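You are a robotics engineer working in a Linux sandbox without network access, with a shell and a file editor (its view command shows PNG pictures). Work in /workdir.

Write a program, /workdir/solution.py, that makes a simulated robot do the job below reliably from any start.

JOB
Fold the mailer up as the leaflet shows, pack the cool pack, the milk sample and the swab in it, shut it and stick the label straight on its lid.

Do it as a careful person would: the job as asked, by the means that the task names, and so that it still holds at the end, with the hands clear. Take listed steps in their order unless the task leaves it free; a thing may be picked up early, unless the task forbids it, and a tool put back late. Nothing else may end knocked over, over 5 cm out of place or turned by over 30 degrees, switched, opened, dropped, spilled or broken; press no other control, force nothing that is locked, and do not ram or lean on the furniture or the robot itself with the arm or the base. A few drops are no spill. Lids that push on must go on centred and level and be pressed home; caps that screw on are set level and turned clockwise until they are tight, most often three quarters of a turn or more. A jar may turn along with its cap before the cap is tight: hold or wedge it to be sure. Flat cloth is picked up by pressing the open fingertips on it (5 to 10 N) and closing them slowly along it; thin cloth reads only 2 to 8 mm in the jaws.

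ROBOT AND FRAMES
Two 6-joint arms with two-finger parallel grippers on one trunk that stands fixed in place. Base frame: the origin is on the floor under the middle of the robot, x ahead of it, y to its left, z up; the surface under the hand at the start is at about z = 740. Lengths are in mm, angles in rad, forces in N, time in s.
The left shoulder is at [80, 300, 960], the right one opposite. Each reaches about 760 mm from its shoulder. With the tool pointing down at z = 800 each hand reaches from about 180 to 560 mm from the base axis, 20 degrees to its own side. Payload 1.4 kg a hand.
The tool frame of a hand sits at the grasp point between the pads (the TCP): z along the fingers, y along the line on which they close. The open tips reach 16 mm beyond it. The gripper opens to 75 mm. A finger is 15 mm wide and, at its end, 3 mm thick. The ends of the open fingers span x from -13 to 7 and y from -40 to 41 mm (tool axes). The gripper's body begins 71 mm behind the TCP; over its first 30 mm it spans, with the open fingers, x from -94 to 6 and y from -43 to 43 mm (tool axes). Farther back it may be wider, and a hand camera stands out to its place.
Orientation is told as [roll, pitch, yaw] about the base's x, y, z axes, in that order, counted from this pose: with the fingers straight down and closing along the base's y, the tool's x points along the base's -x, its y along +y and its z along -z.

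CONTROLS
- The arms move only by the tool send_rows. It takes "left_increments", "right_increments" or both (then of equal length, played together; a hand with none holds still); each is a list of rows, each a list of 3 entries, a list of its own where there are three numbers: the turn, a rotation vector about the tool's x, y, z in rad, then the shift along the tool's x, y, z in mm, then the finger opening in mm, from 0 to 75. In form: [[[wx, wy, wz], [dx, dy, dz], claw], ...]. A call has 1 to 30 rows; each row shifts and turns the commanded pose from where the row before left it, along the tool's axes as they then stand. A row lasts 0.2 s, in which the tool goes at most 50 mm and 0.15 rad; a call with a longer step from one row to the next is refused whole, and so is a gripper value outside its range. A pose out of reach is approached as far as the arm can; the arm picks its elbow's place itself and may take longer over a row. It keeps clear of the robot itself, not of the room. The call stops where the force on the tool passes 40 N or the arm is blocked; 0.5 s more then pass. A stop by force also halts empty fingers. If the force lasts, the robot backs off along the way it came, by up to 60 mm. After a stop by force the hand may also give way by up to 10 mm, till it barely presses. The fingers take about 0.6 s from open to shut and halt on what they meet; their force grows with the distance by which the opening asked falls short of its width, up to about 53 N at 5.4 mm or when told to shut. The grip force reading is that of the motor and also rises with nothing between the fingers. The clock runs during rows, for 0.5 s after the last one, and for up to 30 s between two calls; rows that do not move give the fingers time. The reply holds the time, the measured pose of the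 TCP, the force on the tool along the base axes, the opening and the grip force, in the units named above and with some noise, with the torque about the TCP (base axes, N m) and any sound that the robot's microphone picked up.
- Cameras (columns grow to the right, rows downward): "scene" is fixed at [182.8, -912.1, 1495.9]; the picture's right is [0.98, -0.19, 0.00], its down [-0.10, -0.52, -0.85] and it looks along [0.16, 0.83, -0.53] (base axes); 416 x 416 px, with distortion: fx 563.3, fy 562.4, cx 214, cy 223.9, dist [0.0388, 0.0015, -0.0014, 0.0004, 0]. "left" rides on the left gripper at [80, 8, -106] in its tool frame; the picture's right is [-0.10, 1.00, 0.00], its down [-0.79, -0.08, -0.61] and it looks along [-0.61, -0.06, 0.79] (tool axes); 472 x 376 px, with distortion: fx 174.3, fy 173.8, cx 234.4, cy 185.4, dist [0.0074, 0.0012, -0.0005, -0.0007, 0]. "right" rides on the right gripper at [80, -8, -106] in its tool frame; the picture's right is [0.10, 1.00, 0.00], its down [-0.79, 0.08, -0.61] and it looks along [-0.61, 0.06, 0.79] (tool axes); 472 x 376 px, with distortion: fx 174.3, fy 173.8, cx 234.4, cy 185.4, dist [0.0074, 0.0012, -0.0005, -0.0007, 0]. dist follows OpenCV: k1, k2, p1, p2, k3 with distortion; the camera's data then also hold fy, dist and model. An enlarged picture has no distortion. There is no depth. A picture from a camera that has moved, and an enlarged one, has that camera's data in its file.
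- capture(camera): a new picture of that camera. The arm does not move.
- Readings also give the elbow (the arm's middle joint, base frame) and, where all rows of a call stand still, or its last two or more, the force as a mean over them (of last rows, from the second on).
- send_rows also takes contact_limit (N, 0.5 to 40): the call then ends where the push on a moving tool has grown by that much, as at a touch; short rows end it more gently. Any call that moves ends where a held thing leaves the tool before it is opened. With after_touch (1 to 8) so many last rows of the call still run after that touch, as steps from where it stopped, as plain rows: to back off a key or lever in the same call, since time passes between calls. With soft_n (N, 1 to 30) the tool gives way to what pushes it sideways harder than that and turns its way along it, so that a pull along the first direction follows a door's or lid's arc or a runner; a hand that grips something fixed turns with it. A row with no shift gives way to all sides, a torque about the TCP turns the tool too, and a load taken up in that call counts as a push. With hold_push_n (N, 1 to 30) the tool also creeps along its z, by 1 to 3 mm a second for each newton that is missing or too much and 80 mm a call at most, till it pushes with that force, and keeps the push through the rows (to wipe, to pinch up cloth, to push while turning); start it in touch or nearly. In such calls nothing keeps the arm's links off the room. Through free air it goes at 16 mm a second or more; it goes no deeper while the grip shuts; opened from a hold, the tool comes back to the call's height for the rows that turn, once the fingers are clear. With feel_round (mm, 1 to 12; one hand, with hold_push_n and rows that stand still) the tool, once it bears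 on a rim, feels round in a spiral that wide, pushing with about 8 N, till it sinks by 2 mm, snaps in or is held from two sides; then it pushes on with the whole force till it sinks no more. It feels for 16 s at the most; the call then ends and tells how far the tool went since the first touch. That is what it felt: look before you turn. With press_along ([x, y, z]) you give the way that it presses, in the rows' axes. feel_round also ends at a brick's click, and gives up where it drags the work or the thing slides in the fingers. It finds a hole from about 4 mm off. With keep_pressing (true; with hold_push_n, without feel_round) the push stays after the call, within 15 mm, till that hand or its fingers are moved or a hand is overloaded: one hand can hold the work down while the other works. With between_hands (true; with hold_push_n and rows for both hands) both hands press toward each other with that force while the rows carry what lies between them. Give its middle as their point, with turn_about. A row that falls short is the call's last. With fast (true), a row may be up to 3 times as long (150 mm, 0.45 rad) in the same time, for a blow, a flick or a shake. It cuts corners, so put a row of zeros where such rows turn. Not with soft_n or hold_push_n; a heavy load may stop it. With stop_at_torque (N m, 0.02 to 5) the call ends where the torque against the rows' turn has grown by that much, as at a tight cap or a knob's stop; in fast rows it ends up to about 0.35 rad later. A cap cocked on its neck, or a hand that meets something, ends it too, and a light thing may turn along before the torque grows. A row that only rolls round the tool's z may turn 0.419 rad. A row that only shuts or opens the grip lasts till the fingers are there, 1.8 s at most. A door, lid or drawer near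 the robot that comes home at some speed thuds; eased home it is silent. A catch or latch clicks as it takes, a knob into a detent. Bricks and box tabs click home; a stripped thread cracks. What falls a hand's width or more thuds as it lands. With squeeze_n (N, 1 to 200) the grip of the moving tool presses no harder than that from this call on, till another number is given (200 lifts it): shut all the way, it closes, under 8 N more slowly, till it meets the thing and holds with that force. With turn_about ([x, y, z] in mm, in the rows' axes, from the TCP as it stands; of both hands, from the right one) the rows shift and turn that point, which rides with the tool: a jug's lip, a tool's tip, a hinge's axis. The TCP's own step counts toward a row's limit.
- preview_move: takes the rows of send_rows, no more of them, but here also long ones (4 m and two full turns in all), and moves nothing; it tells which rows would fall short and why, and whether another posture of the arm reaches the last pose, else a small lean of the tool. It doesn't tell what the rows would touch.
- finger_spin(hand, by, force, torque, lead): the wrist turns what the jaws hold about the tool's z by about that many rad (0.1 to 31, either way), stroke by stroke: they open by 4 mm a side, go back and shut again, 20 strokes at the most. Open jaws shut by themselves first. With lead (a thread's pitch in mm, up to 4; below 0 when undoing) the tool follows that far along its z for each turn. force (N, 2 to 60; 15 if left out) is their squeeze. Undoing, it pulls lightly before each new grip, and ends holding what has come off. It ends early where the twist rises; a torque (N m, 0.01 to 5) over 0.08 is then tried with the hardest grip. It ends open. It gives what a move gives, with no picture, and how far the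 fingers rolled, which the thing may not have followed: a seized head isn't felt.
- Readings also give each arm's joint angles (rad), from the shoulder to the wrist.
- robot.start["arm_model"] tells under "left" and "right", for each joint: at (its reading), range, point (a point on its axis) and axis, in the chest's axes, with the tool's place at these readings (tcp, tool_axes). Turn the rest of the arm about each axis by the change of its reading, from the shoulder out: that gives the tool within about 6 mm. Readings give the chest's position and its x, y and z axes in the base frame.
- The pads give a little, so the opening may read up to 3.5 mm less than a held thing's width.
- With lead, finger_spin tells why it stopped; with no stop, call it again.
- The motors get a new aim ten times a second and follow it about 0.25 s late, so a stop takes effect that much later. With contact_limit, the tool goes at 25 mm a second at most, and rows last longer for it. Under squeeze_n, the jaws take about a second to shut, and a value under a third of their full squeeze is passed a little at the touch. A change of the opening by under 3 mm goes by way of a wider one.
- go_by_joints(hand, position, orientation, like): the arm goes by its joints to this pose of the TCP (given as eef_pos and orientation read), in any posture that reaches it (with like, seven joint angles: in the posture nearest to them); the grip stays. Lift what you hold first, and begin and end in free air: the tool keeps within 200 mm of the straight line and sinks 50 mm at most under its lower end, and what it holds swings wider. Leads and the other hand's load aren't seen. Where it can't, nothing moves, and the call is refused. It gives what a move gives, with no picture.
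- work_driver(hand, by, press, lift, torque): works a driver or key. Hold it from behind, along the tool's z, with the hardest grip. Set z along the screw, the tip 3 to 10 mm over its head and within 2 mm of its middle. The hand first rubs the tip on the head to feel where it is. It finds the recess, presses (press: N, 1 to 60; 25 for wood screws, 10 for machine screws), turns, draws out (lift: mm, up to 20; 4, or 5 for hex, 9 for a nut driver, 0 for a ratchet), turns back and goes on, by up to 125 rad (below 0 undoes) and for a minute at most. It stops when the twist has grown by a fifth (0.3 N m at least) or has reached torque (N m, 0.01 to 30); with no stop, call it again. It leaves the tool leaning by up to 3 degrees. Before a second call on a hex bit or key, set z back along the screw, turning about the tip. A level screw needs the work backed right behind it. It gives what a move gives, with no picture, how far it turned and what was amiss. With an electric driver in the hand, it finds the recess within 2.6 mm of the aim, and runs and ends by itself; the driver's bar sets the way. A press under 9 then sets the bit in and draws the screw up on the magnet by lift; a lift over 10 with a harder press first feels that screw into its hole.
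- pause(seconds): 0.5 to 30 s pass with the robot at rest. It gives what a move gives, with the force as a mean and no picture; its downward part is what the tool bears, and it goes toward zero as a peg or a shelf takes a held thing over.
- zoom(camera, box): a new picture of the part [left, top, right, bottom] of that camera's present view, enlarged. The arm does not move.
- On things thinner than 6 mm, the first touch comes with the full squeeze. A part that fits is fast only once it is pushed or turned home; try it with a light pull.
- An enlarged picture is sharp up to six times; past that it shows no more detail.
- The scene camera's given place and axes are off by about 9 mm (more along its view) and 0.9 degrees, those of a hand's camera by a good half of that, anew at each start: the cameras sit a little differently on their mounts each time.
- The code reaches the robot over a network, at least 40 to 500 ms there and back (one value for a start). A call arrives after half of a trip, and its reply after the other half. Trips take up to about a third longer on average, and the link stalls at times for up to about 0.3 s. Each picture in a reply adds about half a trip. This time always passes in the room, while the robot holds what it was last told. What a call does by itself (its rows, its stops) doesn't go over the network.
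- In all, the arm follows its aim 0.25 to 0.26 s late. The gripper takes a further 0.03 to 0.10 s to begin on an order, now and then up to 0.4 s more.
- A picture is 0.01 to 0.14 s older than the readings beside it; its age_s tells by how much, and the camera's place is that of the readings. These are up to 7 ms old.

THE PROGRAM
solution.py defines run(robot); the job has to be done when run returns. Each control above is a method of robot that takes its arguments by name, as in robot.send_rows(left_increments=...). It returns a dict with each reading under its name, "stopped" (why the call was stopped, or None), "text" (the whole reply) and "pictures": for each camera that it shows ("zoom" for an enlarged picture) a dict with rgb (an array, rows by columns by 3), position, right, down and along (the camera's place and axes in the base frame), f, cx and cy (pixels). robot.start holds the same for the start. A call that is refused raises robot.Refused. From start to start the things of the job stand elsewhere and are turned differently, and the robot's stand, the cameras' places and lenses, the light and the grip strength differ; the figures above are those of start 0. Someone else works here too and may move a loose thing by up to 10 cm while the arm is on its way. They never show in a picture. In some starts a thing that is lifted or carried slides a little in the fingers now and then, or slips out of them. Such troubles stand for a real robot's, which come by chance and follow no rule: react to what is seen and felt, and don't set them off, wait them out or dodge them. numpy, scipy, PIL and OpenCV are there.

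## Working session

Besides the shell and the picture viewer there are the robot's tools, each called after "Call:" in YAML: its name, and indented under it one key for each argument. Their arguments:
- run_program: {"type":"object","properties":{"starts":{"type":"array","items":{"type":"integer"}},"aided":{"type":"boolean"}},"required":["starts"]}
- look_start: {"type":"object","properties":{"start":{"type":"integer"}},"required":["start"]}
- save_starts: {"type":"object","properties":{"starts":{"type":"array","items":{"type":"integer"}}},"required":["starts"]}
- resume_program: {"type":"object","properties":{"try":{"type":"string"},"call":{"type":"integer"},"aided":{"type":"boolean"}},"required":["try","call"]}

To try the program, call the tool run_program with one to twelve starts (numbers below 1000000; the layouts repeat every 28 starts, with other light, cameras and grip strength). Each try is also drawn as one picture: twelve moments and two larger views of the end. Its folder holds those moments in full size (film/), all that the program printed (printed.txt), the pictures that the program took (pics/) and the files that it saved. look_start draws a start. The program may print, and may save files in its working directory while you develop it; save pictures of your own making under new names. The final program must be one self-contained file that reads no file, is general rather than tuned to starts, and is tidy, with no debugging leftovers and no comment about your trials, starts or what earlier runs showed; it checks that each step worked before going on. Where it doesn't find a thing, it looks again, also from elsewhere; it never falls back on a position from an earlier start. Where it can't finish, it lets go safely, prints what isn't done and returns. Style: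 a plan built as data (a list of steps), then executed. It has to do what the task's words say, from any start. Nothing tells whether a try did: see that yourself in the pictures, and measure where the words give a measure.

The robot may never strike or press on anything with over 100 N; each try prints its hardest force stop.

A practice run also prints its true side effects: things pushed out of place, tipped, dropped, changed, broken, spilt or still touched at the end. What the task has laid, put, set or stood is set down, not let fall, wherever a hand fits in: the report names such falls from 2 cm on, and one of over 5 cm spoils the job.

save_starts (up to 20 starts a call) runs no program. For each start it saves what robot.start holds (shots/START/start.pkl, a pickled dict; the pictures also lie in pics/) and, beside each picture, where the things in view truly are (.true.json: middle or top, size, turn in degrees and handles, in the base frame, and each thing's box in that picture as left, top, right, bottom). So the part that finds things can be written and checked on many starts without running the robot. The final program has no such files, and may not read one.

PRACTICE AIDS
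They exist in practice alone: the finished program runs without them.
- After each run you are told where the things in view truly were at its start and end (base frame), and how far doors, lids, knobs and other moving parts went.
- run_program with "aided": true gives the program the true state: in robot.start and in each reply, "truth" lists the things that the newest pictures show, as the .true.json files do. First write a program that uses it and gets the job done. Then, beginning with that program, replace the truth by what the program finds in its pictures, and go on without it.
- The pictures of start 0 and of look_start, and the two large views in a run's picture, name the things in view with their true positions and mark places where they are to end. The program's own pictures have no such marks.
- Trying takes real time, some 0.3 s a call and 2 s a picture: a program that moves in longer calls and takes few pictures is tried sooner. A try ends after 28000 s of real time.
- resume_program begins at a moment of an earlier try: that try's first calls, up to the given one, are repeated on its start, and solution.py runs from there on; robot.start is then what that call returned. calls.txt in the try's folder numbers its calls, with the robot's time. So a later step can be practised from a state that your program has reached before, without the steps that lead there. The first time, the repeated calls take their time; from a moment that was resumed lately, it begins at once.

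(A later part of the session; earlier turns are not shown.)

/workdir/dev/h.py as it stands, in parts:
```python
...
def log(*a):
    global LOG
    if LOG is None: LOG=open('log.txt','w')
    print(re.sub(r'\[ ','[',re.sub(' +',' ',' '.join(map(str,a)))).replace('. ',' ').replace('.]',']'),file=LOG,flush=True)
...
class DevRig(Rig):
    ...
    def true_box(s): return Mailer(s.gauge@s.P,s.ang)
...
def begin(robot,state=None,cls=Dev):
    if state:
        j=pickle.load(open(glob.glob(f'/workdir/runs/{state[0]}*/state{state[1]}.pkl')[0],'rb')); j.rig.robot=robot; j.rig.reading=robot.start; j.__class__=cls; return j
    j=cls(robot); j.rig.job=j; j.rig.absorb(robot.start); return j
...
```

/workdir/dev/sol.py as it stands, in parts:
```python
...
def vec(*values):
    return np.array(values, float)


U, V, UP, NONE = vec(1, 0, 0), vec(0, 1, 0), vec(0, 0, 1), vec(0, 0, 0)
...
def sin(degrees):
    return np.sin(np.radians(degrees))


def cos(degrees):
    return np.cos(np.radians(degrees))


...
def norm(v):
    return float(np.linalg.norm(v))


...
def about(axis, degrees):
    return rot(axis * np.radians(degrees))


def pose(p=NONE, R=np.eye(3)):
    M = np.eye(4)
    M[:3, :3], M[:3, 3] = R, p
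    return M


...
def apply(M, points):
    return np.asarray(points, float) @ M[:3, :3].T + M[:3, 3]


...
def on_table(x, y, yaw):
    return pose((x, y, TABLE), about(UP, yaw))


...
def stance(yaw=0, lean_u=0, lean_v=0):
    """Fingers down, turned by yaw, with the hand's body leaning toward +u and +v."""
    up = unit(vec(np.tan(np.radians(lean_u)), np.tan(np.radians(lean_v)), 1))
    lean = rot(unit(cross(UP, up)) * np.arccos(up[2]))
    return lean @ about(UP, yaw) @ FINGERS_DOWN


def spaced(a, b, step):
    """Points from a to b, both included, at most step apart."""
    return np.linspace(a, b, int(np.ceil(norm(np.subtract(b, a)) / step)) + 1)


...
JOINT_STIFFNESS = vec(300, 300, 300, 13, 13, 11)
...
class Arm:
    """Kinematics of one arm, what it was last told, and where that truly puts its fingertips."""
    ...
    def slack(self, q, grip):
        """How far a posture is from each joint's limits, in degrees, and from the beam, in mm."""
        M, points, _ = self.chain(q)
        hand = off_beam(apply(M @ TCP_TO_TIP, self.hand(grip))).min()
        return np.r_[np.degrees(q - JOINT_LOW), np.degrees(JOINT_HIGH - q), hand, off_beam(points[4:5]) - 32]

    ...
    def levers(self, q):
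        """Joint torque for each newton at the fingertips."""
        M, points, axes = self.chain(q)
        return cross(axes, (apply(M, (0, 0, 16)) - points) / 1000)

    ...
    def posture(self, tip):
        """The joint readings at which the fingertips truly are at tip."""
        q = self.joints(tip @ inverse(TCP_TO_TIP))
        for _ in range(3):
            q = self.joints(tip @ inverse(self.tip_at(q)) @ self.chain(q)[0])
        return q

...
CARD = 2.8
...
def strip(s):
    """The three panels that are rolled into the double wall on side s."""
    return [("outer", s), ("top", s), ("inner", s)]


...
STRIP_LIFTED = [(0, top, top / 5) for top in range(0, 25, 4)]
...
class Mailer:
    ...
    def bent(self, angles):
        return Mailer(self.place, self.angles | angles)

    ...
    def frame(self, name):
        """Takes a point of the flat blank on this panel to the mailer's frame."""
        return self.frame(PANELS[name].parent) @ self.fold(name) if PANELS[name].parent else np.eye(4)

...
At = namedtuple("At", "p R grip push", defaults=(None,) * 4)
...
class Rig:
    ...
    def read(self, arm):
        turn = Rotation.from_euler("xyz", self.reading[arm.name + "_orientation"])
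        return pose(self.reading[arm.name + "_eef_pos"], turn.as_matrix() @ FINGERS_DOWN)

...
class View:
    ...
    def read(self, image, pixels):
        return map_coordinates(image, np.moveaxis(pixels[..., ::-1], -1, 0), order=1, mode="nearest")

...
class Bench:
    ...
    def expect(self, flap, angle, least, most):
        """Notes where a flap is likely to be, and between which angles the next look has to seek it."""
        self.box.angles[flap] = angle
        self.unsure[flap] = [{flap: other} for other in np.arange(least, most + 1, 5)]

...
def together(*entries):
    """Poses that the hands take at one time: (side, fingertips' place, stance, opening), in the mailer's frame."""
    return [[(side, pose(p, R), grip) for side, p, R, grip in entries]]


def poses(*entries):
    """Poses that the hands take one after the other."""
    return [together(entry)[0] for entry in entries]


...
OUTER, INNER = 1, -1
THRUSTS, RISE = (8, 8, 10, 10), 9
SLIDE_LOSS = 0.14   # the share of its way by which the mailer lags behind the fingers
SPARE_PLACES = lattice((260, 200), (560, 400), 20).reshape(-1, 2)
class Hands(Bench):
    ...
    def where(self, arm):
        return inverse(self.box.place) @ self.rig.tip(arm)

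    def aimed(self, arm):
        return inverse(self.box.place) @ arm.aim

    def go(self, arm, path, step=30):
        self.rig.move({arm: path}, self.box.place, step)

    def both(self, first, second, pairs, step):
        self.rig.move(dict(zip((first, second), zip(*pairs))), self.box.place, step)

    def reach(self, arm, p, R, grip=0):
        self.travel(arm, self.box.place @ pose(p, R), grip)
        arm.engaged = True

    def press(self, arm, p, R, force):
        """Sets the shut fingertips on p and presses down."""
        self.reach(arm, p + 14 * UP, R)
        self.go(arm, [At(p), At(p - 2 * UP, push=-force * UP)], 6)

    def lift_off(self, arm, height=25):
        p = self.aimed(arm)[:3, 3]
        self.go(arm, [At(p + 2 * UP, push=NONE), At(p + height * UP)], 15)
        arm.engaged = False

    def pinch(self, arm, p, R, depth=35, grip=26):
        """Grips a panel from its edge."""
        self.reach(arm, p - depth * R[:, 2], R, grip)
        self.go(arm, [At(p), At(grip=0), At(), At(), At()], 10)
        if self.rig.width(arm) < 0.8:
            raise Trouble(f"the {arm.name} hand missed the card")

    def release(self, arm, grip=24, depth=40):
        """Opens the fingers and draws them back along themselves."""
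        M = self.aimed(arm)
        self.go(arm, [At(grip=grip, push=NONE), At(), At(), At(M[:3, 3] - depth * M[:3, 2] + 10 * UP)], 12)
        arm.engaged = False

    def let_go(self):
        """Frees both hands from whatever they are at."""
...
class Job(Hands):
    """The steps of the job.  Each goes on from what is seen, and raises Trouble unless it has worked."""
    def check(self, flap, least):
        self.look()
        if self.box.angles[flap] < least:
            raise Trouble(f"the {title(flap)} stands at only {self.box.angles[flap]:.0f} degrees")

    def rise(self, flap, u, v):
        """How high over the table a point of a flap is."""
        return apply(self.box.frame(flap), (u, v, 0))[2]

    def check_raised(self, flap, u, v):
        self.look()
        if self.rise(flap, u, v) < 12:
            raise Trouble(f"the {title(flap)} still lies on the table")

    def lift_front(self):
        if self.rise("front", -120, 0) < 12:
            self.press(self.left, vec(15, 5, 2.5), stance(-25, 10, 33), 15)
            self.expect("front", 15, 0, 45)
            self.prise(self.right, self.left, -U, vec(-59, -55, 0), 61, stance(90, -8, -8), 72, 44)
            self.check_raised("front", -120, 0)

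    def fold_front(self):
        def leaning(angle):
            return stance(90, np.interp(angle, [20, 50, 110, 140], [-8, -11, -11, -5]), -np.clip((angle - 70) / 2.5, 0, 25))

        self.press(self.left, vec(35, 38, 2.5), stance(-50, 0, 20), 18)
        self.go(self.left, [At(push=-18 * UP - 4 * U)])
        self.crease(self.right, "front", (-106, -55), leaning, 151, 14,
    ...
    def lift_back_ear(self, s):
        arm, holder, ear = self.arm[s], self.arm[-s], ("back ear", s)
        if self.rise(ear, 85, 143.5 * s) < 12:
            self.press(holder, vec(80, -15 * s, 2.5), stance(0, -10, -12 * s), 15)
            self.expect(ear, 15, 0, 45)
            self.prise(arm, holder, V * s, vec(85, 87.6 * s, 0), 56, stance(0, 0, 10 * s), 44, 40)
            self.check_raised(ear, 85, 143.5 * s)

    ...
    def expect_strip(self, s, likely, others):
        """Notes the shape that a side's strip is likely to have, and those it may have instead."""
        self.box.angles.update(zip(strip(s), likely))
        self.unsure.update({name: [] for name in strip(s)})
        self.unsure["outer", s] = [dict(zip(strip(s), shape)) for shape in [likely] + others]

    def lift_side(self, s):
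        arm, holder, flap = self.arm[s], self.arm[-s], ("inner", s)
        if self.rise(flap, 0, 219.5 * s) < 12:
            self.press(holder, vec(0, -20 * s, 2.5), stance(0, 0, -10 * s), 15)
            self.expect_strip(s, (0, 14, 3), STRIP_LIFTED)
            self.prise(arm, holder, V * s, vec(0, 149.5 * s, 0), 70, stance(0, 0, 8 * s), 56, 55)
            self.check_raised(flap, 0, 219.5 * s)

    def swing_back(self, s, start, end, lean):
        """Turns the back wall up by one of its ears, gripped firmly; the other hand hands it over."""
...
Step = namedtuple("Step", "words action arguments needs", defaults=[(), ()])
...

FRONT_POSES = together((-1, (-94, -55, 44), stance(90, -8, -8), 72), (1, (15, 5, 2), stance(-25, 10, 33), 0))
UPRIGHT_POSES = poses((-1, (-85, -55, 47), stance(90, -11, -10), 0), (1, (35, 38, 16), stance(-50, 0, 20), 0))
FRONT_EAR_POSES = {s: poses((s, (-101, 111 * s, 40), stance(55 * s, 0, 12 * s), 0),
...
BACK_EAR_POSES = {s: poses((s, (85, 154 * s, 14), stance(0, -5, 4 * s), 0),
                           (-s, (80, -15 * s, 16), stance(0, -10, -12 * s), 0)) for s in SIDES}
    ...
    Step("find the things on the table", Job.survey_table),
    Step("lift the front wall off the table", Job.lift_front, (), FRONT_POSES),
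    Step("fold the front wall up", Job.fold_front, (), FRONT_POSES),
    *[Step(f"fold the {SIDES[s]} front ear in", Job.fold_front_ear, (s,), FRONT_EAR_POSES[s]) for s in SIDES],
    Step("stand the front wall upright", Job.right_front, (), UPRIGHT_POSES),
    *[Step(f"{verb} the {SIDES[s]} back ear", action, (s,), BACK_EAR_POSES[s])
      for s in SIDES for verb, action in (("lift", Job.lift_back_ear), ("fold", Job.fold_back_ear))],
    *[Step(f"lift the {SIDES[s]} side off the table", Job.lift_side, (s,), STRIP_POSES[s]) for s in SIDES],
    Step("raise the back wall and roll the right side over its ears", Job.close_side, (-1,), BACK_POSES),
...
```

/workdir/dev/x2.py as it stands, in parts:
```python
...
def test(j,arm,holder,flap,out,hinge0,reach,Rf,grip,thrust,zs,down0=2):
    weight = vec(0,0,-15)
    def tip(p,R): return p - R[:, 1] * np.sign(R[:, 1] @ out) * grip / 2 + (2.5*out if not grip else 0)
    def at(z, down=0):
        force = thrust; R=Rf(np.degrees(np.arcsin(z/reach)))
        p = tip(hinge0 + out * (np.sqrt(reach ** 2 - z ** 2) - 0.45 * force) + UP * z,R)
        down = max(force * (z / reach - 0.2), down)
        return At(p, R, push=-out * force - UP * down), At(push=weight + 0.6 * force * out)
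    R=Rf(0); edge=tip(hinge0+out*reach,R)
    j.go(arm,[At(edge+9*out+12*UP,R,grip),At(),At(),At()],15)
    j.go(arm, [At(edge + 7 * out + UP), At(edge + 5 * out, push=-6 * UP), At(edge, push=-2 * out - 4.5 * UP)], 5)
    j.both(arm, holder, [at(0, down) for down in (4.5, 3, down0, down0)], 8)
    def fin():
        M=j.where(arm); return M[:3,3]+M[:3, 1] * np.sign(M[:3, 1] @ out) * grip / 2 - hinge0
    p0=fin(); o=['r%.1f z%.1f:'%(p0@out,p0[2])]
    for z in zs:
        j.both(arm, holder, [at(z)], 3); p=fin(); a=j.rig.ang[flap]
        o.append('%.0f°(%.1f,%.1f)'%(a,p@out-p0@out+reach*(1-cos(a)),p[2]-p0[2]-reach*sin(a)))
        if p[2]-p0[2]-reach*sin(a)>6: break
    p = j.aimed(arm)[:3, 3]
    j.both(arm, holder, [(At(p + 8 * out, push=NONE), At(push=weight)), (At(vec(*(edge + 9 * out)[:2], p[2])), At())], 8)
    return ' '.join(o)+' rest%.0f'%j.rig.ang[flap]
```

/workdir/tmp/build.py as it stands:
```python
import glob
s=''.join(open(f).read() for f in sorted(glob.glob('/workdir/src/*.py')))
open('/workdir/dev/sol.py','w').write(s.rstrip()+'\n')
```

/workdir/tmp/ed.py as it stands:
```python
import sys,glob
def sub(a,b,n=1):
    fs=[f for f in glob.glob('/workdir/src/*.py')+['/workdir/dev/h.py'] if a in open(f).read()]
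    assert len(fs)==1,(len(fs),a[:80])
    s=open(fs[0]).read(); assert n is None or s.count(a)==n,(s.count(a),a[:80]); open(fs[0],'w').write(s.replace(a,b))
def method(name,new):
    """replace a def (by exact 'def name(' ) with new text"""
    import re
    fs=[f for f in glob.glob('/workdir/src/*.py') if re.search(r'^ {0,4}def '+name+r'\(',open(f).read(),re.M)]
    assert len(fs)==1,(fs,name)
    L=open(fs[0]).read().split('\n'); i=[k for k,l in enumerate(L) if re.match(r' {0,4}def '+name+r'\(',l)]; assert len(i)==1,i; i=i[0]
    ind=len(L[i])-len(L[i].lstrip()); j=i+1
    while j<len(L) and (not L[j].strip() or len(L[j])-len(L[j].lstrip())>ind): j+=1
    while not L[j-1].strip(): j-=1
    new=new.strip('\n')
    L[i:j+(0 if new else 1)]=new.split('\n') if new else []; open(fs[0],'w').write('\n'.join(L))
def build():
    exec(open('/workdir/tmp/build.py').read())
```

Call:
resume_program:
  try: "059_start7"
  call: 142
  aided: true

```text
start 7: the program ran to its end; ended at 376 s after 104 calls; force stops 0; side effects: none; picture: runs/062_start7/film.png
truly, at the start (base frame, mm): mailer middle [392.0, -43.0, 741.0], turned -83.0 degrees; cool pack middle [525.0, 230.0, 750.0], turned 53.0 degrees; mailer inside top [396.0, -42.0, 743.0], turned -83.0 degrees; milk sample middle [261.0, 276.0, 757.0], turned -55.0 degrees; swab middle [453.0, 373.0, 748.0], turned -63.0 degrees; label middle [358.0, -398.0, 815.0], turned -78.0 degrees; mailer left inner wall middle [369.0, 145.0, 741.0], turned to 0.0 degrees (shut 90.0, open 0.0); mailer left wall top middle [373.0, 112.0, 741.0], turned to 0.0 degrees (shut 90.0, open 0.0); mailer front wall middle [303.0, -53.0, 741.0], turned to 0.0 degrees (shut 90.0, open 0.0); mailer left outer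 wall middle [377.0, 78.0, 741.0], turned to -0.0 degrees (shut 90.0, open 0.0); mailer right front ear middle [318.0, -166.0, 741.0], turned to -0.0 degrees (shut 90.0, open 0.0); mailer left front ear middle [291.0, 60.0, 741.0], turned to -0.0 degrees (shut 90.0, open 0.0); mailer left back ear middle [466.0, 81.0, 741.0], turned to 0.0 degrees (shut 90.0, open 0.0); mailer right outer wall middle [406.0, -163.0, 741.0], turned to -0.0 degrees (shut 90.0, open 0.0); mailer right wall top middle [411.0, -197.0, 741.0], turned to 0.0 degrees (shut 90.0, open 0.0); mailer right inner wall middle [415.0, -230.0, 741.0], turned to 0.0 degrees (shut 90.0, open 0.0)
truly, at the end (base frame, mm): mailer middle [394.0, -43.0, 741.0], turned -82.0 degrees; cool pack middle [525.0, 230.0, 750.0], turned 53.0 degrees; mailer inside top [398.0, -42.0, 743.0], turned -82.0 degrees; milk sample middle [261.0, 276.0, 757.0], turned -55.0 degrees; swab middle [453.0, 373.0, 748.0], turned -63.0 degrees; label middle [358.0, -398.0, 815.0], turned -78.0 degrees; mailer back wall middle [483.0, -30.0, 741.0], turned to 0.0 degrees (shut 90.0, open 0.0); mailer right back ear middle [498.0, -142.0, 746.0], turned to 10.6 degrees (shut 90.0, open 0.0); mailer right wall top middle [416.0, -196.0, 742.0], turned to -0.0 degrees (shut 90.0, open 0.0); mailer left back ear middle [465.0, 82.0, 747.0], turned to 11.9 degrees (shut 90.0, open 0.0); mailer right outer wall middle [412.0, -163.0, 742.0], turned to 0.1 degrees (shut 90.0, open 0.0); mailer right inner wall middle [421.0, -229.0, 742.0], turned to -0.0 degrees (shut 90.0, open 0.0); mailer lid middle [570.0, -17.0, 742.0], turned to 0.0 degrees (shut 90.0, open 0.0); mailer right lid wing middle [585.0, -118.0, 742.0], turned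 to 0.0 degrees (shut 90.0, open 0.0); mailer left outer wall middle [377.0, 78.0, 742.0], turned to 0.1 degrees (shut 90.0, open 0.0); mailer left lid wing middle [556.0, 84.0, 742.0], turned to 0.0 degrees (shut 90.0, open 0.0)
truly, parts that move: mailer left inner wall turns from 90 (shut) to 0 (open) degrees: 0 at the start, 0 to 0 on the way, -0 at the end; mailer left wall top turns from 90 (shut) to 0 (open) degrees: 0 at the start, 0 to 0 on the way, -0 at the end; mailer front wall turns from 90 (shut) to 0 (open) degrees: 0 at the start, 0 to 14.5 on the way, 0.1 at the end; mailer left outer wall turns from 90 (shut) to 0 (open) degrees: -0 at the start, -0 to 0.2 on the way, 0.1 at the end; mailer right front ear turns from 90 (shut) to 0 (open) degrees: -0 at the start, -0 to -0 on the way, 0 at the end; mailer left front ear turns from 90 (shut) to 0 (open) degrees: -0 at the start, -0 to -0 on the way, 0 at the end; mailer left back ear turns from 90 (shut) to 0 (open) degrees: 0 at the start, 0 to 34.6 on the way, 11.9 at the end; mailer right outer wall turns from 90 (shut) to 0 (open) degrees: -0 at the start, -0 to 0.2 on the way, 0.1 at the end
```

```bash
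cd /workdir; cut -c1-300 runs/062_start7/log.txt
```

```text
-8 0 72 8 r56.0 z-0.3: 0°(0.1,-0.0) 1°(-0.1,0.4) 4°(-0.3,0.3) 8°(-0.1,0.5) 9°(-0.3,0.2) 11°(0.1,0.3) 12°(-0.1,0.5) 0°(-35.4,21.6) rest0
-16 1 72 8 r55.2 z0.1: 1°(-0.5,0.2) 3°(-0.3,0.1) 6°(-0.3,-0.1) 8°(-0.3,0.2) 0°(-13.8,12.1) rest0
-8 0 0 8 r56.5 z-0.5: 1°(-0.2,0.3) 2°(-0.2,0.4) 5°(-0.1,0.4) 8°(-0.4,0.3) 10°(-0.4,0.6) 12°(-0.6,0.5) 0°(-33.8,24.6) rest0
-8 1 0 8 r55.7 z0.5: 1°(-0.1,0.1) 3°(-0.0,0.2) 5°(-0.2,0.3) 8°(-0.4,0.3) 10°(-0.3,0.6) 12°(-0.5,0.5) 13°(-0.6,0.6) 14°(-0.8,0.5) 0°(-24.8,17.7) rest0
ear 0 r54.0 z0.6: -0°(-0.2,0.5) 2°(-0.1,0.1) 4°(-0.1,0.6) 7°(-0.2,0.6) 10°(-0.3,0.3) 12°(-0.1,0.7) 13°(-0.3,0.4) 15°(-0.2,0.4) 17°(-0.3,0.5) 21°(-0.1,-0.0) 25°(-0.2,-0.1) 29°(-0.0,-0.4) 35°(0.2,-0.8) rest12
ear 1 r51.0 z0.6: 0°(0.1,0.9) 3°(0.1,0.3) 5°(-0.1,0.2) 9°(-0.2,0.0) 12°(-0.1,-0.1) 13°(-0.2,0.1) 16°(-0.2,0.1) 18°(-0.3,-0.1) 20°(-0.1,-0.4) 22°(-0.3,0.4) 26°(-0.3,0.2) 29°(-0.1,-0.6) 29°(-0.7,-0.2) rest11
```

```bash
cd /workdir; cat > tmp/a.py <<'EOF'
import sys; sys.path.insert(0,'/workdir/dev')
from sol import *
np.set_printoptions(precision=1,suppress=True,linewidth=200)
arms={1:Arm('left'),-1:Arm('right')}
for P in [(375,10,0),(392,-43,7),(420,10,0)]:
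  print(P); place=on_table(*P)
  for s,yaw in ((-1,90),):
    for v in (-55,30,65):
      row=[]
      for lu,lv in ((-8,-8),(-8,-25),(-8,-40),(-20,-8),(-20,-25),(-30,-8),(-30,-25)):
        a=arms[s]; tip=place@pose((-120,v,0),stance(yaw,lu,lv)); q=a.posture(tip)
        L=a.levers(q); give=L@place[:3,0]/JOINT_STIFFNESS
        row.append('%.1f/%3.0f'%(1000*norm(give@L),min(a.slack(q,0).min(),a.slack(q+give*40/(1000*norm(give@L)),0).min())))
      print(' ',s,yaw,v,*row,sep='  ')
EOF
python tmp/a.py; grep -h "blocked" runs/05[67]*/log.txt | cut -c1-260 | head -5;  grep -h -B1 -A1 "!!.*blocked" runs/05[67]*/log.txt | grep -v '!!' | cut -c1-120 | head -30
```

```text
(375, 10, 0)
   -1  90  -55  4.1/ 34  4.5/ 33  4.8/ 23  3.4/ 15  3.9/ 13  2.8/ -7  3.2/ -6
   -1  90  30  3.8/ 34  4.1/ 33  4.3/ 35  3.3/ 15  3.6/ 13  2.8/ -6  3.0/ -6
   -1  90  65  3.8/ 34  4.0/ 33  4.2/ 35  3.3/ 15  3.5/ 13  2.9/ -5  3.0/ -6
(392, -43, 7)
   -1  90  -55  5.1/ 39  5.6/ 28  5.5/ 23  4.5/ 29  5.2/ 18  3.7/  8  4.5/ 12
   -1  90  30  4.5/ 39  5.0/ 40  5.1/ 30  3.9/ 20  4.4/ 22  3.2/ -1  3.7/  7
   -1  90  65  4.3/ 34  4.8/ 38  4.9/ 35  3.7/ 16  4.2/ 18  3.1/ -3  3.5/  3
(420, 10, 0)
   -1  90  -55  4.4/ 57  4.9/ 42  5.1/ 31  3.8/ 48  4.3/ 34  3.2/ 25  3.6/ 28
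   -1  90  30  4.1/ 60  4.5/ 59  4.6/ 45  3.6/ 57  3.9/ 52  3.0/ 26  3.4/ 29
   -1  90  65  4.0/ 55  4.4/ 67  4.5/ 52  3.5/ 58  3.9/ 58  3.0/ 26  3.3/ 29
 !! ['stopped in row 14 (left hand): the arm was blocked (hand on something outside); the commanded pose is now the measured one']
## TROUBLE 181 sol.Trouble: a move ended early (stopped in row 14 (left hand): the arm was blocked (hand on something outside); the commanded pose is now the measured one) @ play:661 < move:641 < move:65 < both:1317 < prise:1383 < lift_front:161
 !! ['stopped in row 11 (left hand): the arm was blocked (hand on something outside); the commanded pose is now the measured one']
## TROUBLE 181 sol.Trouble: a move ended early (stopped in row 11 (left hand): the arm was blocked (hand on something outside); the commanded pose is now the measured one) @ play:672 < move:650 < move:67 < both:1333 < prise:1399 < lift_front:163
180 prise r[-109 -39 2]e[7 6 2] l[25 -40 -1]e[-10 2 -2] | 
181 prise r[-76 -33 37]e[0 0 0] l[32 -43 4]e[0 0 0] | front=5
--
180 prise r[-116 -41 -1]e[0 4 -1]d51 l[26 -40 -1]e[-9 2 -2]d53 | 
181 prise r[-118 -42 23]e[0 0 0] l[34 -42 4]e[0 0 0] | front=4
```

```bash
cd /workdir/tmp; cat > e.py <<'EOF'
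from ed import *
method('prise','''
    def prise(self, arm, holder, out, hinge, reach, R, grip, peak, thrust=8):
        """Lifts an edge off the table: the outer finger's pad thrusts against it and rises with it.

        A lift that slips still leaves the edge a little higher, for a deeper bite at the next.
        """
        weight = holder.push @ self.box.place[:3, :3]
        hinge = hinge - R[:, 1] * np.sign(R[:, 1] @ out) * grip / 2
        edge = hinge + out * reach

        def at(angle, down=0):
            push = -thrust * (out * cos(angle) + UP * max(sin(angle) - 0.15, 0))
            p = hinge + reach * (out * cos(angle) + UP * sin(angle)) + push * (0.45, 0.45, 0)
            return At(p, push=push - UP * down), At(push=weight - 0.6 * push * (1, 1, 0))

        self.reach(arm, edge + 7 * out + 14 * UP, R, grip)
        for _ in range(3):
            self.go(arm, [At(edge + 7 * out + UP), At(edge + 5 * out, push=-6 * UP),
                          At(edge, push=-2 * out - 4.5 * UP)], 5)
            angles = (0, 0.7, 1.5, *spaced(3, 25, 2), *spaced(28, peak, 3), peak, peak, peak)
            self.both(arm, holder, [at(0, down) for down in (4.5, 3, 2, 2)] + [at(a) for a in angles], 8)
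            held = (self.where(arm)[:3, 3] - at(peak)[0].p) @ out > -9
            p = self.aimed(arm)[:3, 3]
            self.both(arm, holder, [(At(p + 8 * out, push=NONE), At(push=weight)),
                                    (At(vec(*(edge + 9 * out)[:2], p[2])), At())], 8)
            if held:
                break
        self.lift_off(arm, 20)
''')
sub('THRUSTS, RISE = (8, 8, 10, 10), 9\n','')
method('lift_front','''
    def lift_front(self):
        """The front wall is too stiff to be lifted by its bare edge, so an ear is raised first, as a handle."""
        ear = ("front ear", -1)
        if self.rise("front", -120, 0) < 12:
            self.press(self.left, vec(-35, 20, 2.5), stance(-25, 10, 25), 15)
            if self.box.angles[ear] < 18:
                self.expect(ear, 22, 0, 45)
                self.prise(self.right, self.left, -V, vec(-85, -87.6, 0), 56, stance(0, 0, -10), 44, 50)
            self.expect("front", 15, 0, 45)
            self.prise(self.right, self.left, -U, vec(-59, -108, 0), 59, stance(90, -8, -8), 72, 46, 4)
            self.check_raised("front", -120, 0)
''')
sub('''    def check_raised(self, flap, u, v):
''','''    def check_raised(self, flap, u, v):
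        for arm in self.arm.values():
            if arm.engaged:
                self.lift_off(arm)
''')
sub('stance(0, 0, 10 * s), 44, 40)','stance(0, 0, 10 * s), 44, 50)')
sub('stance(0, 0, 8 * s), 56, 55)','stance(0, 0, 8 * s), 56, 58)')
build()
EOF
python e.py; cd ..; cat > solution.py <<'EOF'
import sys; sys.path.insert(0,'/workdir/dev')
from h import *
class T(Watch):
    def look(s,*a,**k):
        s.box=s.rig.true_box(); s.unsure={}
@guarded
def run(robot):
    j=begin(robot,('059_start7',142),T)
    for f,a in ((j.lift_front,()),(j.fold_front,()),(j.lift_back_ear,(1,)),(j.lift_side,(1,)),(j.lift_side,(-1,))):
        try: f(*a)
        except Trouble as e: log('T',e); j.let_go()
EOF
```

```text
(no output)
```

Call:
resume_program:
  try: "059_start7"
  call: 142
  aided: true

```text
start 7: the program ran to its end; ended at 447 s after 85 calls; force stops 0; side effects: none; picture: runs/063_start7/film.png
truly, at the start (base frame, mm): mailer middle [392.0, -43.0, 741.0], turned -83.0 degrees; cool pack middle [525.0, 230.0, 750.0], turned 53.0 degrees; mailer inside top [396.0, -42.0, 743.0], turned -83.0 degrees; milk sample middle [261.0, 276.0, 757.0], turned -55.0 degrees; swab middle [453.0, 373.0, 748.0], turned -63.0 degrees; label middle [358.0, -398.0, 815.0], turned -78.0 degrees; mailer left inner wall middle [369.0, 145.0, 741.0], turned to 0.0 degrees (shut 90.0, open 0.0); mailer left wall top middle [373.0, 112.0, 741.0], turned to 0.0 degrees (shut 90.0, open 0.0); mailer front wall middle [303.0, -53.0, 741.0], turned to 0.0 degrees (shut 90.0, open 0.0); mailer left outer wall middle [377.0, 78.0, 741.0], turned to -0.0 degrees (shut 90.0, open 0.0); mailer right front ear middle [318.0, -166.0, 741.0], turned to -0.0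 degrees (shut 90.0, open 0.0); mailer left front ear middle [291.0, 60.0, 741.0], turned to -0.0 degrees (shut 90.0, open 0.0); mailer left back ear middle [466.0, 81.0, 741.0], turned to 0.0 degrees (shut 90.0, open 0.0); mailer right outer wall middle [406.0, -163.0, 741.0], turned to -0.0 degrees (shut 90.0, open 0.0); mailer right wall top middle [411.0, -197.0, 741.0], turned to 0.0 degrees (shut 90.0, open 0.0); mailer right inner wall middle [415.0, -230.0, 741.0], turned to 0.0 degrees (shut 90.0, open 0.0)
truly, at the end (base frame, mm): mailer middle [392.0, -42.0, 741.0], turned -83.0 degrees; cool pack middle [525.0, 230.0, 750.0], turned 53.0 degrees; mailer inside top [396.0, -42.0, 743.0], turned -83.0 degrees; swab middle [453.0, 373.0, 748.0], turned -63.0 degrees; label middle [358.0, -398.0, 815.0], turned -78.0 degrees; mailer right inner wall middle [414.0, -229.0, 742.0], turned to -1.0 degrees (shut 90.0, open 0.0); mailer back wall middle [481.0, -31.0, 742.0], turned to 0.0 degrees (shut 90.0, open 0.0); mailer front wall middle [303.0, -53.0, 742.0], turned to 1.0 degrees (shut 90.0, open 0.0); mailer right wall top middle [410.0, -196.0, 742.0], turned to -0.9 degrees (shut 90.0, open 0.0); mailer left outer wall middle [377.0, 79.0, 742.0], turned to 0.5 degrees (shut 90.0, open 0.0); mailer right outer wall middle [406.0, -163.0, 742.0], turned to 0.9 degrees (shut 90.0, open 0.0); mailer left back ear middle [466.0, 76.0, 757.0], turned to 35.4 degrees (shut 90.0, open 0.0); mailer left front ear middle [291.0, 60.0, 742.0], turned to -0.0 degrees (shut 90.0, open 0.0); mailer left wall top middle [373.0, 112.0, 742.0], turned to -0.3 degrees (shut 90.0, open 0.0); mailer right front ear middle [318.0, -161.0, 757.0], turned to 34.8 degrees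 (shut 90.0, open 0.0); mailer right back ear middle [493.0, -144.0, 742.0], turned to 0.1 degrees (shut 90.0, open 0.0)
truly, parts that move: mailer left inner wall turns from 90 (shut) to 0 (open) degrees: 0 at the start, -0.7 to 0 on the way, -0.2 at the end; mailer left wall top turns from 90 (shut) to 0 (open) degrees: 0 at the start, -0.7 to 0 on the way, -0.3 at the end; mailer front wall turns from 90 (shut) to 0 (open) degrees: 0 at the start, 0 to 9 on the way, 1 at the end; mailer left outer wall turns from 90 (shut) to 0 (open) degrees: -0 at the start, -0 to 0.7 on the way, 0.5 at the end; mailer right front ear turns from 90 (shut) to 0 (open) degrees: -0 at the start, -0 to 67.8 on the way, 34.8 at the end; mailer left front ear turns from 90 (shut) to 0 (open) degrees: -0 at the start, -0 to -0 on the way, -0 at the end; mailer left back ear turns from 90 (shut) to 0 (open) degrees: 0 at the start, 0 to 66.2 on the way, 35.4 at the end; mailer right outer wall turns from 90 (shut) to 0 (open) degrees: -0 at the start, -0 to 0.9 on the way, 0.9 at the end
```

```bash
cd /workdir; cut -c1-150 runs/063_start7/log.txt; cat runs/063_start7/brief.txt
```

```text
145 press l[-35 22 -1]e[0 2 -1]d25 | 
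148 prise r[-82 -120 3]e[3 2 -1]g43.9 | 
150 prise r[-80 -88 45]e[5 11 -1]g44.1 l[-36 20 -1]e[-1 0 -1]d19 | rfe=10
151 prise r[-84 -130 45]e[1 1 -1]g44.1 l[-36 21 -1]e[-1 1 -1]d26 | 
152 prise r[-83 -126 2]e[2 -4 -2]g44.2 | 
154 prise r[-81 -92 45]e[4 8 -2]g43.8 l[-36 20 -1]e[-1 0 -1]d19 | rfe=60
155 prise r[-84 -130 46]e[1 1 -1]g44.1 l[-36 21 -1]e[-1 1 -1]d26 | rfe=30
159 prise r[-88 -110 3]e[-6 -2 -2]d13g72.3 | 
160 prise r[-66 -110 44]e[-3 -2 -4]d17g72.3 l[-37 21 -1]e[-2 1 -2]d26 | front=9 rfe=68
161 prise r[-91 -109 45]e[0 -1 -3]g71.7 l[-36 21 -1]e[-1 1 -1]d26 | front=1 rfe=35
T the front still lies on the table
166 press l[32 39 -0]e[-3 1 -1]d26 | 
167 fold_front l[28 40 -1]e[-7 2 -2]d32 | 
170 crease r[7 -59 26]e[12 -4 -2]g26.3 | 
172 crease r[-57 -55 47]e[2 -0 -1]g39.0 | 
T the front stands at only 1 degrees
179 press r[80 -17 1]e[-0 -2 0]d21 | 
182 prise l[83 125 3]e[-2 3 -1]g44.7 | 
184 prise l[90 83 46]e[5 -16 -1]g44.3 r[79 -14 1]e[-1 1 0]d15 | lbe=9
185 prise l[83 130 45]e[-2 -1 -2]g44.3 r[79 -15 0]e[-1 -0 -0]d22 | 
186 prise l[84 125 3]e[-1 3 -1]g44.5 | 
188 prise l[89 86 45]e[4 -14 -1]g44.4 r[79 -15 1]e[-1 0 0]d15 | lbe=66
189 prise l[83 130 46]e[-2 -1 -1]g44.5 r[80 -16 1]e[-0 -1 0]d21 | lbe=33
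190 prise l[84 123 4]e[-1 2 -0]g44.4 | lbe=16
192 prise l[89 86 45]e[4 -14 -1]g44.4 r[79 -14 1]e[-1 1 0]d15 | lbe=66
193 prise l[84 131 47]e[-1 -0 -0]g44.4 r[80 -16 0]e[-0 -1 -0]d21 | lbe=36
198 press r[2 -23 -0]e[2 -3 -1]d15 | 
201 prise l[-1 192 3]e[-1 0 -0]g56.5 | 
203 prise l[6 144 63]e[6 -13 -1]g56.3 r[1 -21 -0]e[1 -1 -1]d12 | 
204 prise l[-2 200 63]e[-2 -0 -1]g56.3 r[1 -22 -0]e[1 -2 -1]d15 | 
205 prise l[-0 191 4]e[-0 -1 -0]g56.5 | 
207 prise l[5 145 63]e[5 -12 -1]g56.1 r[1 -21 0]e[1 -1 -0]d13 | 
208 prise l[-1 201 63]e[-1 -0 0]g56.1 r[2 -22 -0]e[2 -2 -1]d15 | 
209 prise l[2 189 4]e[2 -3 0]g56.3 | 
211 prise l[6 144 63]e[6 -13 -0]g56.2 r[1 -21 0]e[1 -1 -0]d13 | 
212 prise l[-0 200 64]e[-0 -1 0]g56.2 r[1 -22 -0]e[1 -2 -1]d15 | 
T the left inner still lies on the table
219 press l[-1 23 -1]e[-1 3 -1]d19 | 
222 prise r[2 -198 3]e[2 -6 -1]g56.6 | 
224 prise r[4 -148 59]e[4 9 -4]g56.1 l[-1 21 -0]e[-1 1 -1]d14 | 
225 prise r[2 -201 61]e[2 0 -2]g56.1 l[-1 22 -1]e[-1 2 -1]d20 | 
T the right inner still lies on the tablecat: runs/063_start7/brief.txt: No such file or directory
```

```bash
cd /workdir; python - <<'EOF'
s=open('dev/x2.py').read()
s=s.replace("j.both(arm, holder, [at(z)], 3); p=fin(); a=j.rig.ang[flap]","j.both(arm, holder, [at(k) for k in np.atleast_1d(z)], 8); p=fin(); a=j.rig.ang[flap]\n        if flap[0]=='inner':\n            e=apply(j.rig.true_box().frame(flap),hinge0+out*reach)-hinge0; o.append('%.0f/%.0f/%.0f(%.1f,%.1f)'%(*[j.rig.ang[n] for n in strip(flap[1])],(p-p0-e)@out+reach,(p-p0-e)[2]))\n            if (p-p0-e)[2]>6: break\n            continue")
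s=s.replace("rest%.0f'%j.rig.ang[flap]","rest%.0f'%j.rig.ang[('top',flap[1]) if flap[0]=='inner' else flap]")
open('dev/x2.py','w').write(s)
EOF
cat > solution.py <<'EOF'
import sys; sys.path.insert(0,'/workdir/dev')
from x2 import *
@guarded
def run(robot):
    j=begin(robot,('059_start7',142),Watch); j.rig.verbose=0
    step=[1,3,6,10,14,18,21,24,27,30,33,36,39]
    cont=[[0.7,1.5,3,5,7,9,11,13,15,17,19,21,23,25,27,29,31,33,35,37,39]]
    for s,kind,u,lean,g,zs in ((1,'back ear',85,10,44,step),(-1,'back ear',85,6,0,cont),(1,'front ear',-85,4,54,step),(-1,'front ear',-85,12,0,cont),
                               (1,'inner',0,8,56,step+[43,47,51,55]),(-1,'inner',0,6,0,step+[43,47,51,55])):
        arm,holder=j.arm[s],j.arm[-s]; h,reach=(149.5,70) if kind=='inner' else (87.6,56)
        j.press(holder, vec(np.clip(u,-40,80), -18 * s, 2.5), stance(0, -5, -12 * s), 15)
        j.reach(arm,vec(u,(h+reach+9-g/2)*s,16),stance(0,0,lean*s),g)
        log(kind,lean,g,test(j,arm,holder,(kind,s),V*s,vec(u,h*s,0),reach,lambda a:stance(0,0,s*lean),g,8,zs))
        j.lift_off(j.right); j.lift_off(j.left)
EOF
```

```text
(no output)
```

Call:
resume_program:
  try: "059_start7"
  call: 142
  aided: true

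```text
start 7: the program ran to its end; ended at 418 s after 123 calls; force stops 0; side effects: none; picture: runs/064_start7/film.png
truly, at the start (base frame, mm): mailer middle [392.0, -43.0, 741.0], turned -83.0 degrees; cool pack middle [525.0, 230.0, 750.0], turned 53.0 degrees; mailer inside top [396.0, -42.0, 743.0], turned -83.0 degrees; milk sample middle [261.0, 276.0, 757.0], turned -55.0 degrees; swab middle [453.0, 373.0, 748.0], turned -63.0 degrees; label middle [358.0, -398.0, 815.0], turned -78.0 degrees; mailer left inner wall middle [369.0, 145.0, 741.0], turned to 0.0 degrees (shut 90.0, open 0.0); mailer left wall top middle [373.0, 112.0, 741.0], turned to 0.0 degrees (shut 90.0, open 0.0); mailer front wall middle [303.0, -53.0, 741.0], turned to 0.0 degrees (shut 90.0, open 0.0); mailer left outer wall middle [377.0, 78.0, 741.0], turned to -0.0 degrees (shut 90.0, open 0.0); mailer right front ear middle [318.0, -166.0, 741.0], turned to -0.0 degrees (shut 90.0, open 0.0); mailer left front ear middle [291.0, 60.0, 741.0], turned to -0.0 degrees (shut 90.0, open 0.0); mailer left back ear middle [466.0, 81.0, 741.0], turned to 0.0 degrees (shut 90.0, open 0.0); mailer right outer wall middle [406.0, -163.0, 741.0], turned to -0.0 degrees (shut 90.0, open 0.0); mailer right wall top middle [411.0, -197.0, 741.0], turned to 0.0 degrees (shut 90.0, open 0.0); mailer right inner wall middle [415.0, -230.0, 741.0], turned to 0.0 degrees (shut 90.0, open 0.0)
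truly, at the end (base frame, mm): mailer middle [392.0, -43.0, 741.0], turned -83.0 degrees; cool pack middle [525.0, 230.0, 750.0], turned 53.0 degrees; mailer inside top [396.0, -42.0, 743.0], turned -83.0 degrees; milk sample middle [261.0, 276.0, 757.0], turned -55.0 degrees; swab middle [453.0, 373.0, 748.0], turned -63.0 degrees; label middle [358.0, -398.0, 815.0], turned -78.0 degrees; mailer right inner wall middle [414.0, -230.0, 742.0], turned to -0.2 degrees (shut 90.0, open 0.0); mailer front wall middle [303.0, -53.0, 742.0], turned to 0.0 degrees (shut 90.0, open 0.0); mailer right wall top middle [410.0, -197.0, 742.0], turned to -0.3 degrees (shut 90.0, open 0.0); mailer back wall middle [481.0, -32.0, 742.0], turned to 0.0 degrees (shut 90.0, open 0.0); mailer left outer wall middle [377.0, 78.0, 742.0], turned to 0.7 degrees (shut 90.0, open 0.0); label feeder middle [395.0, -390.0, 777.0], turned -78.0 degrees; mailer left front ear middle [291.0, 58.0, 750.0], turned to 19.7 degrees (shut 90.0, open 0.0); mailer right outer wall middle [406.0, -163.0, 742.0], turned to 0.6 degrees (shut 90.0, open 0.0); mailer left back ear middle [466.0, 80.0, 746.0], turned to 10.7 degrees (shut 90.0, open 0.0); mailer left wall top middle [373.0, 112.0, 742.0], turned to -0.6 degrees (shut 90.0, open 0.0)
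truly, parts that move: mailer left inner wall turns from 90 (shut) to 0 (open) degrees: 0 at the start, -0.5 to 13.7 on the way, -0.5 at the end; mailer left wall top turns from 90 (shut) to 0 (open) degrees: 0 at the start, -0.6 to 13.7 on the way, -0.6 at the end; mailer front wall turns from 90 (shut) to 0 (open) degrees: 0 at the start, 0 to 0.3 on the way, 0 at the end; mailer left outer wall turns from 90 (shut) to 0 (open) degrees: -0 at the start, -0 to 2.1 on the way, 0.7 at the end; mailer right front ear turns from 90 (shut) to 0 (open) degrees: -0 at the start, -0 to 0.5 on the way, 0.5 at the end; mailer left front ear turns from 90 (shut) to 0 (open) degrees: -0 at the start, -0 to 46.9 on the way, 19.7 at the end; mailer left back ear turns from 90 (shut) to 0 (open) degrees: 0 at the start, 0 to 31.5 on the way, 10.7 at the end; mailer right outer wall turns from 90 (shut) to 0 (open) degrees: -0 at the start, -0 to 1.9 on the way, 0.6 at the end
```

```bash
cd /workdir; cut -c1-400 runs/064_start7/log.txt
```

```text
back ear 10 44 r49.9 z0.9: 0°(-0.1,0.7) 2°(-0.1,0.4) 5°(-0.3,0.6) 9°(0.0,0.4) 13°(0.0,-0.0) 18°(0.3,0.4) 20°(0.5,0.2) 24°(0.4,-0.1) 28°(0.6,-0.1) 32°(0.6,-0.4) 11°(-27.3,23.5) rest11
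back ear 6 0 r51.9 z0.7: 44°(0.9,-0.5) rest18
front ear 4 54 r51.6 z0.3: 2°(-0.2,-0.5) 4°(-0.0,-0.6) 6°(-0.0,-0.3) 12°(-0.1,-0.5) 15°(-0.2,-0.9) 19°(0.5,-1.0) 22°(0.2,-0.8) 27°(0.4,-1.1) 30°(0.4,-1.2) 34°(0.7,-1.3) 38°(0.8,-1.4) 42°(0.9,-1.5) 47°(0.9,-1.7) rest20
front ear 12 0 r53.6 z-1.1: 0°(-33.2,40.7) rest0
inner 8 56 r64.6 z1.3: 0/-0/-0(-0.1,-0.2) 2/-0/-0(-0.1,-0.6) 2/1/0(-0.1,-0.5) 2/2/2(-0.3,-0.8) 2/4/4(-0.2,-0.9) 2/6/6(-0.1,-1.0) 2/8/8(-0.2,-1.3) 1/10/10(-0.5,-1.6) 1/12/12(-0.2,-1.5) 0/14/14(-0.4,-1.8) 1/-1/-0(-27.0,31.6) rest-1
inner 6 0 r66.7 z-0.3: 0/0/0(-0.1,0.3) 0/0/0(-0.0,0.4) 1/1/1(-0.1,0.4) 2/2/2(0.0,0.3) 2/4/4(-0.5,0.1) 2/5/5(-0.6,0.0) 2/7/7(-0.6,-0.1) 2/8/8(-0.6,0.1) 2/10/10(-0.5,-0.6) 1/-0/-0(-24.2,29.6) rest-0
```

```bash
cd /workdir/tmp; cat > e.py <<'EOF'
from ed import *
method('prise','''
    def prise(self, s, u, v, reach, thrust, peak):
        """Lifts an edge on side s, reach beyond its hinge at v: a finger's pad thrusts against it and rises.

        A lift that slips still leaves the edge a little higher, for a deeper bite at the next.
        """
        arm, holder, out, R = self.arm[s], self.arm[-s], V * s, stance(0, 0, 7 * s)
        weight, hinge = holder.push @ self.box.place[:3, :3], vec(u, v * s, 0) - s * R[:, 1] * 30
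        edge = hinge + out * reach

        def at(angle, down=0):
            force = thrust * np.interp(angle, [35, 60], [1, 0.6])
            push = -force * (out * cos(angle) + UP * max(sin(angle) - 0.15, 0))
            p = hinge + reach * (out * cos(angle) + UP * sin(angle)) + push * (0.45, 0.45, 0)
            return At(p, push=push - UP * down), At(push=weight - 0.6 * push * (1, 1, 0))

        self.reach(arm, edge + 7 * out + 14 * UP, R, 60)
        for _ in range(4):
            self.go(arm, [At(edge + 7 * out + UP), At(edge + 5 * out, push=-6 * UP),
                          At(edge, push=-2 * out - 4.5 * UP)], 5)
            self.both(arm, holder, [at(0, down) for down in (4.5, 3, 2, 2)], 8)
            self.both(arm, holder, [at(a) for a in (0, 0.7, 1.5, *spaced(3, peak, 3), peak, peak, peak)], 8)
            held = (self.where(arm)[:3, 3] - at(peak)[0].p) @ out > -8
            p = self.aimed(arm)[:3, 3]
            self.both(arm, holder, [(At(p + 8 * out, push=NONE), At(push=weight)),
                                    (At(vec(*(edge + 9 * out)[:2], p[2])), At())], 8)
            if held:
                break
        self.lift_off(arm, 20)
        self.lift_off(holder)
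''')
method('lift_front','''
    def lift_front(self):
        """The front wall is too stiff to be prised by its bare edge, so it is lifted by an ear."""
        ear = ("front ear", -1)

        def at(angle):
            F = self.box.bent({ear: 50, "front": angle}).frame(ear)
            return At(apply(F, (-92, -126, CARD / 2)), about(V, angle - 15) @ stance(0, 0, -40))

        if self.rise("front", -120, 0) < 12:
            self.press(self.left, vec(-30, 30, 2.5), stance(-25, 10, 25), 12)
            self.pinch(self.right, at(0).p, at(0).R, 30, 70)
            self.expect("front", 25, 0, 50)
            self.go(self.right, [at(a) for a in spaced(0, 58, 4)] + [At()] * 4 + [at(a) for a in spaced(58, 28, 6)], 8)
            self.release(self.right, 40)
            self.lift_off(self.left)
            self.expect(ear, 30, 0, 60)
            self.check_raised("front", -120, 0)
''')
sub('''        for arm in self.arm.values():
            if arm.engaged:
                self.lift_off(arm)
        self.look()
''','''        self.look()
''')
method('lift_back_ear','''
    def lift_ear(self, kind, s):
        ear, u = (kind, s), 85 if kind == "back ear" else -85
        if self.rise(ear, u, 143.5 * s) < 16:
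            self.press(self.arm[-s], vec(max(u - 5, -45), -15 * s, 2.5), stance(0, -5, -12 * s), 16)
            self.expect(ear, 25, 0, 45)
            self.prise(s, u, 87.6, 56, 11, 52)
            self.check_raised(ear, u, 143.5 * s, 16)
''')
sub('''    def check_raised(self, flap, u, v):
        self.look()
        if self.rise(flap, u, v) < 12:''','''    def check_raised(self, flap, u, v, least=12):
        self.look()
        if self.rise(flap, u, v) < least:''')
method('lift_side','''
    def lift_side(self, s):
        flap = ("inner", s)
        if self.rise(flap, 0, 219.5 * s) < 12:
            self.press(self.arm[-s], vec(0, -20 * s, 2.5), stance(0, 0, -10 * s), 18)
            self.expect_strip(s, (0, 14, 3), STRIP_LIFTED)
            self.prise(s, 0, 149.5, 70, 13, 58)
            self.check_raised(flap, 0, 219.5 * s)
''')
sub('''    *[Step(f"{verb} the {SIDES[s]} back ear", action, (s,), BACK_EAR_POSES[s])
      for s in SIDES for verb, action in (("lift", Job.lift_back_ear), ("fold", Job.fold_back_ear))],
''','''    *[Step(f"lift the {SIDES[s]} back ear", Job.lift_ear, ("back ear", s), BACK_EAR_POSES[s]) for s in SIDES],
    *[Step(f"fold the {SIDES[s]} back ear", Job.fold_back_ear, (s,), BACK_EAR_POSES[s]) for s in SIDES],
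''')
sub('''    Step("lift the front wall off the table", Job.lift_front, (), FRONT_POSES),
''','''    Step("lift the right front ear", Job.lift_ear, ("front ear", -1), HANDLE_POSES),
    Step("lift the front wall by its ear", Job.lift_front, (), HANDLE_POSES),
''')
sub('''FRONT_POSES = together((-1, (-94, -55, 44), stance(90, -8, -8), 72), (1, (15, 5, 2), stance(-25, 10, 33), 0))
''','''FRONT_POSES = together((-1, (-94, -55, 20), stance(90, -8, -8), 72), (1, (35, 38, 2), stance(-50, 0, 20), 0))
HANDLE_POSES = poses((-1, (-85, -122, 4), stance(0, 0, -7), 60), (1, (-45, 15, 16), stance(0, -5, 12), 0),
                     (-1, (-98, -131, 53), about(V, -15) @ stance(0, 0, -40), 70)) + FRONT_POSES
''')
build()
EOF
python e.py; cd ..; cat > solution.py <<'EOF'
import sys; sys.path.insert(0,'/workdir/dev')
from h import *
class T(Watch):
    def look(s,*a,**k):
        s.box=s.rig.true_box(); s.unsure={}
@guarded
def run(robot):
    j=begin(robot,('059_start7',142),T)
    for f,a in ((j.lift_ear,('front ear',-1)),(j.lift_front,()),(j.fold_front,()),(j.lift_ear,('back ear',1)),(j.lift_ear,('back ear',-1)),(j.lift_side,(1,)),(j.lift_side,(-1,))):
        try: f(*a)
        except Trouble as e: log('T',e); j.let_go()
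EOF
```

```text
(no output)
```

Call:
resume_program:
  try: "059_start7"
  call: 142
  aided: true

```text
start 7: the program ran to its end; ended at 457 s after 93 calls; force stops 0; side effects: none; picture: runs/065_start7/film.png
truly, at the start (base frame, mm): mailer middle [392.0, -43.0, 741.0], turned -83.0 degrees; cool pack middle [525.0, 230.0, 750.0], turned 53.0 degrees; mailer inside top [396.0, -42.0, 743.0], turned -83.0 degrees; milk sample middle [261.0, 276.0, 757.0], turned -55.0 degrees; swab middle [453.0, 373.0, 748.0], turned -63.0 degrees; label middle [358.0, -398.0, 815.0], turned -78.0 degrees; mailer left inner wall middle [369.0, 145.0, 741.0], turned to 0.0 degrees (shut 90.0, open 0.0); mailer left wall top middle [373.0, 112.0, 741.0], turned to 0.0 degrees (shut 90.0, open 0.0); mailer front wall middle [303.0, -53.0, 741.0], turned to 0.0 degrees (shut 90.0, open 0.0); mailer left outer wall middle [377.0, 78.0, 741.0], turned to -0.0 degrees (shut 90.0, open 0.0); mailer right front ear middle [318.0, -166.0, 741.0], turned to -0.0 degrees (shut 90.0, open 0.0); mailer left front ear middle [291.0, 60.0, 741.0], turned to -0.0 degrees (shut 90.0, open 0.0); mailer left back ear middle [466.0, 81.0, 741.0], turned to 0.0 degrees (shut 90.0, open 0.0); mailer right outer wall middle [406.0, -163.0, 741.0], turned to -0.0 degrees (shut 90.0, open 0.0); mailer right wall top middle [411.0, -197.0, 741.0], turned to 0.0 degrees (shut 90.0, open 0.0); mailer right inner wall middle [415.0, -230.0, 741.0], turned to 0.0 degrees (shut 90.0, open 0.0)
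truly, at the end (base frame, mm): mailer middle [400.0, -41.0, 741.0], turned -74.0 degrees; cool pack middle [525.0, 230.0, 750.0], turned 53.0 degrees; mailer inside top [404.0, -39.0, 743.0], turned -74.0 degrees; milk sample middle [261.0, 276.0, 757.0], turned -55.0 degrees; swab middle [453.0, 373.0, 748.0], turned -63.0 degrees; label middle [358.0, -398.0, 815.0], turned -78.0 degrees; mailer front wall middle [326.0, -62.0, 766.0], turned to 53.8 degrees (shut 90.0, open 0.0); mailer right inner wall middle [451.0, -220.0, 752.0], turned to 19.6 degrees (shut 90.0, open 0.0); mailer back wall middle [486.0, -16.0, 742.0], turned to 0.0 degrees (shut 90.0, open 0.0); mailer right wall top middle [442.0, -190.0, 742.0], turned to 0.0 degrees (shut 90.0, open 0.0); mailer left outer wall middle [367.0, 76.0, 742.0], turned to 0.2 degrees (shut 90.0, open 0.0); mailer right outer wall middle [433.0, -158.0, 742.0], turned to 0.2 degrees (shut 90.0, open 0.0); mailer left back ear middle [454.0, 91.0, 752.0], turned to 23.7 degrees (shut 90.0, open 0.0); mailer right front ear middle [365.0, -166.0, 772.0], turned to 24.7 degrees (shut 90.0, open 0.0); mailer left wall top middle [358.0, 109.0, 742.0], turned to 2.6 degrees (shut 90.0, open 0.0); mailer right back ear middle [515.0, -125.0, 750.0], turned to 18.0 degrees (shut 90.0, open 0.0)
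truly, parts that move: mailer left inner wall turns from 90 (shut) to 0 (open) degrees: 0 at the start, -0.6 to 52 on the way, 24.3 at the end; mailer left wall top turns from 90 (shut) to 0 (open) degrees: 0 at the start, -0.7 to 16.2 on the way, 2.6 at the end; mailer front wall turns from 90 (shut) to 0 (open) degrees: 0 at the start, -0.1 to 95.4 on the way, 53.8 at the end; mailer left outer wall turns from 90 (shut) to 0 (open) degrees: -0 at the start, -0 to 2.3 on the way, 0.2 at the end; mailer right front ear turns from 90 (shut) to 0 (open) degrees: -0 at the start, -0 to 50.9 on the way, 24.7 at the end; mailer left front ear turns from 90 (shut) to 0 (open) degrees: -0 at the start, -0 to 0.2 on the way, 0.2 at the end; mailer left back ear turns from 90 (shut) to 0 (open) degrees: 0 at the start, 0 to 52.2 on the way, 23.7 at the end; mailer right outer wall turns from 90 (shut) to 0 (open) degrees: -0 at the start, -0 to 1.1 on the way, 0.2 at the end
```

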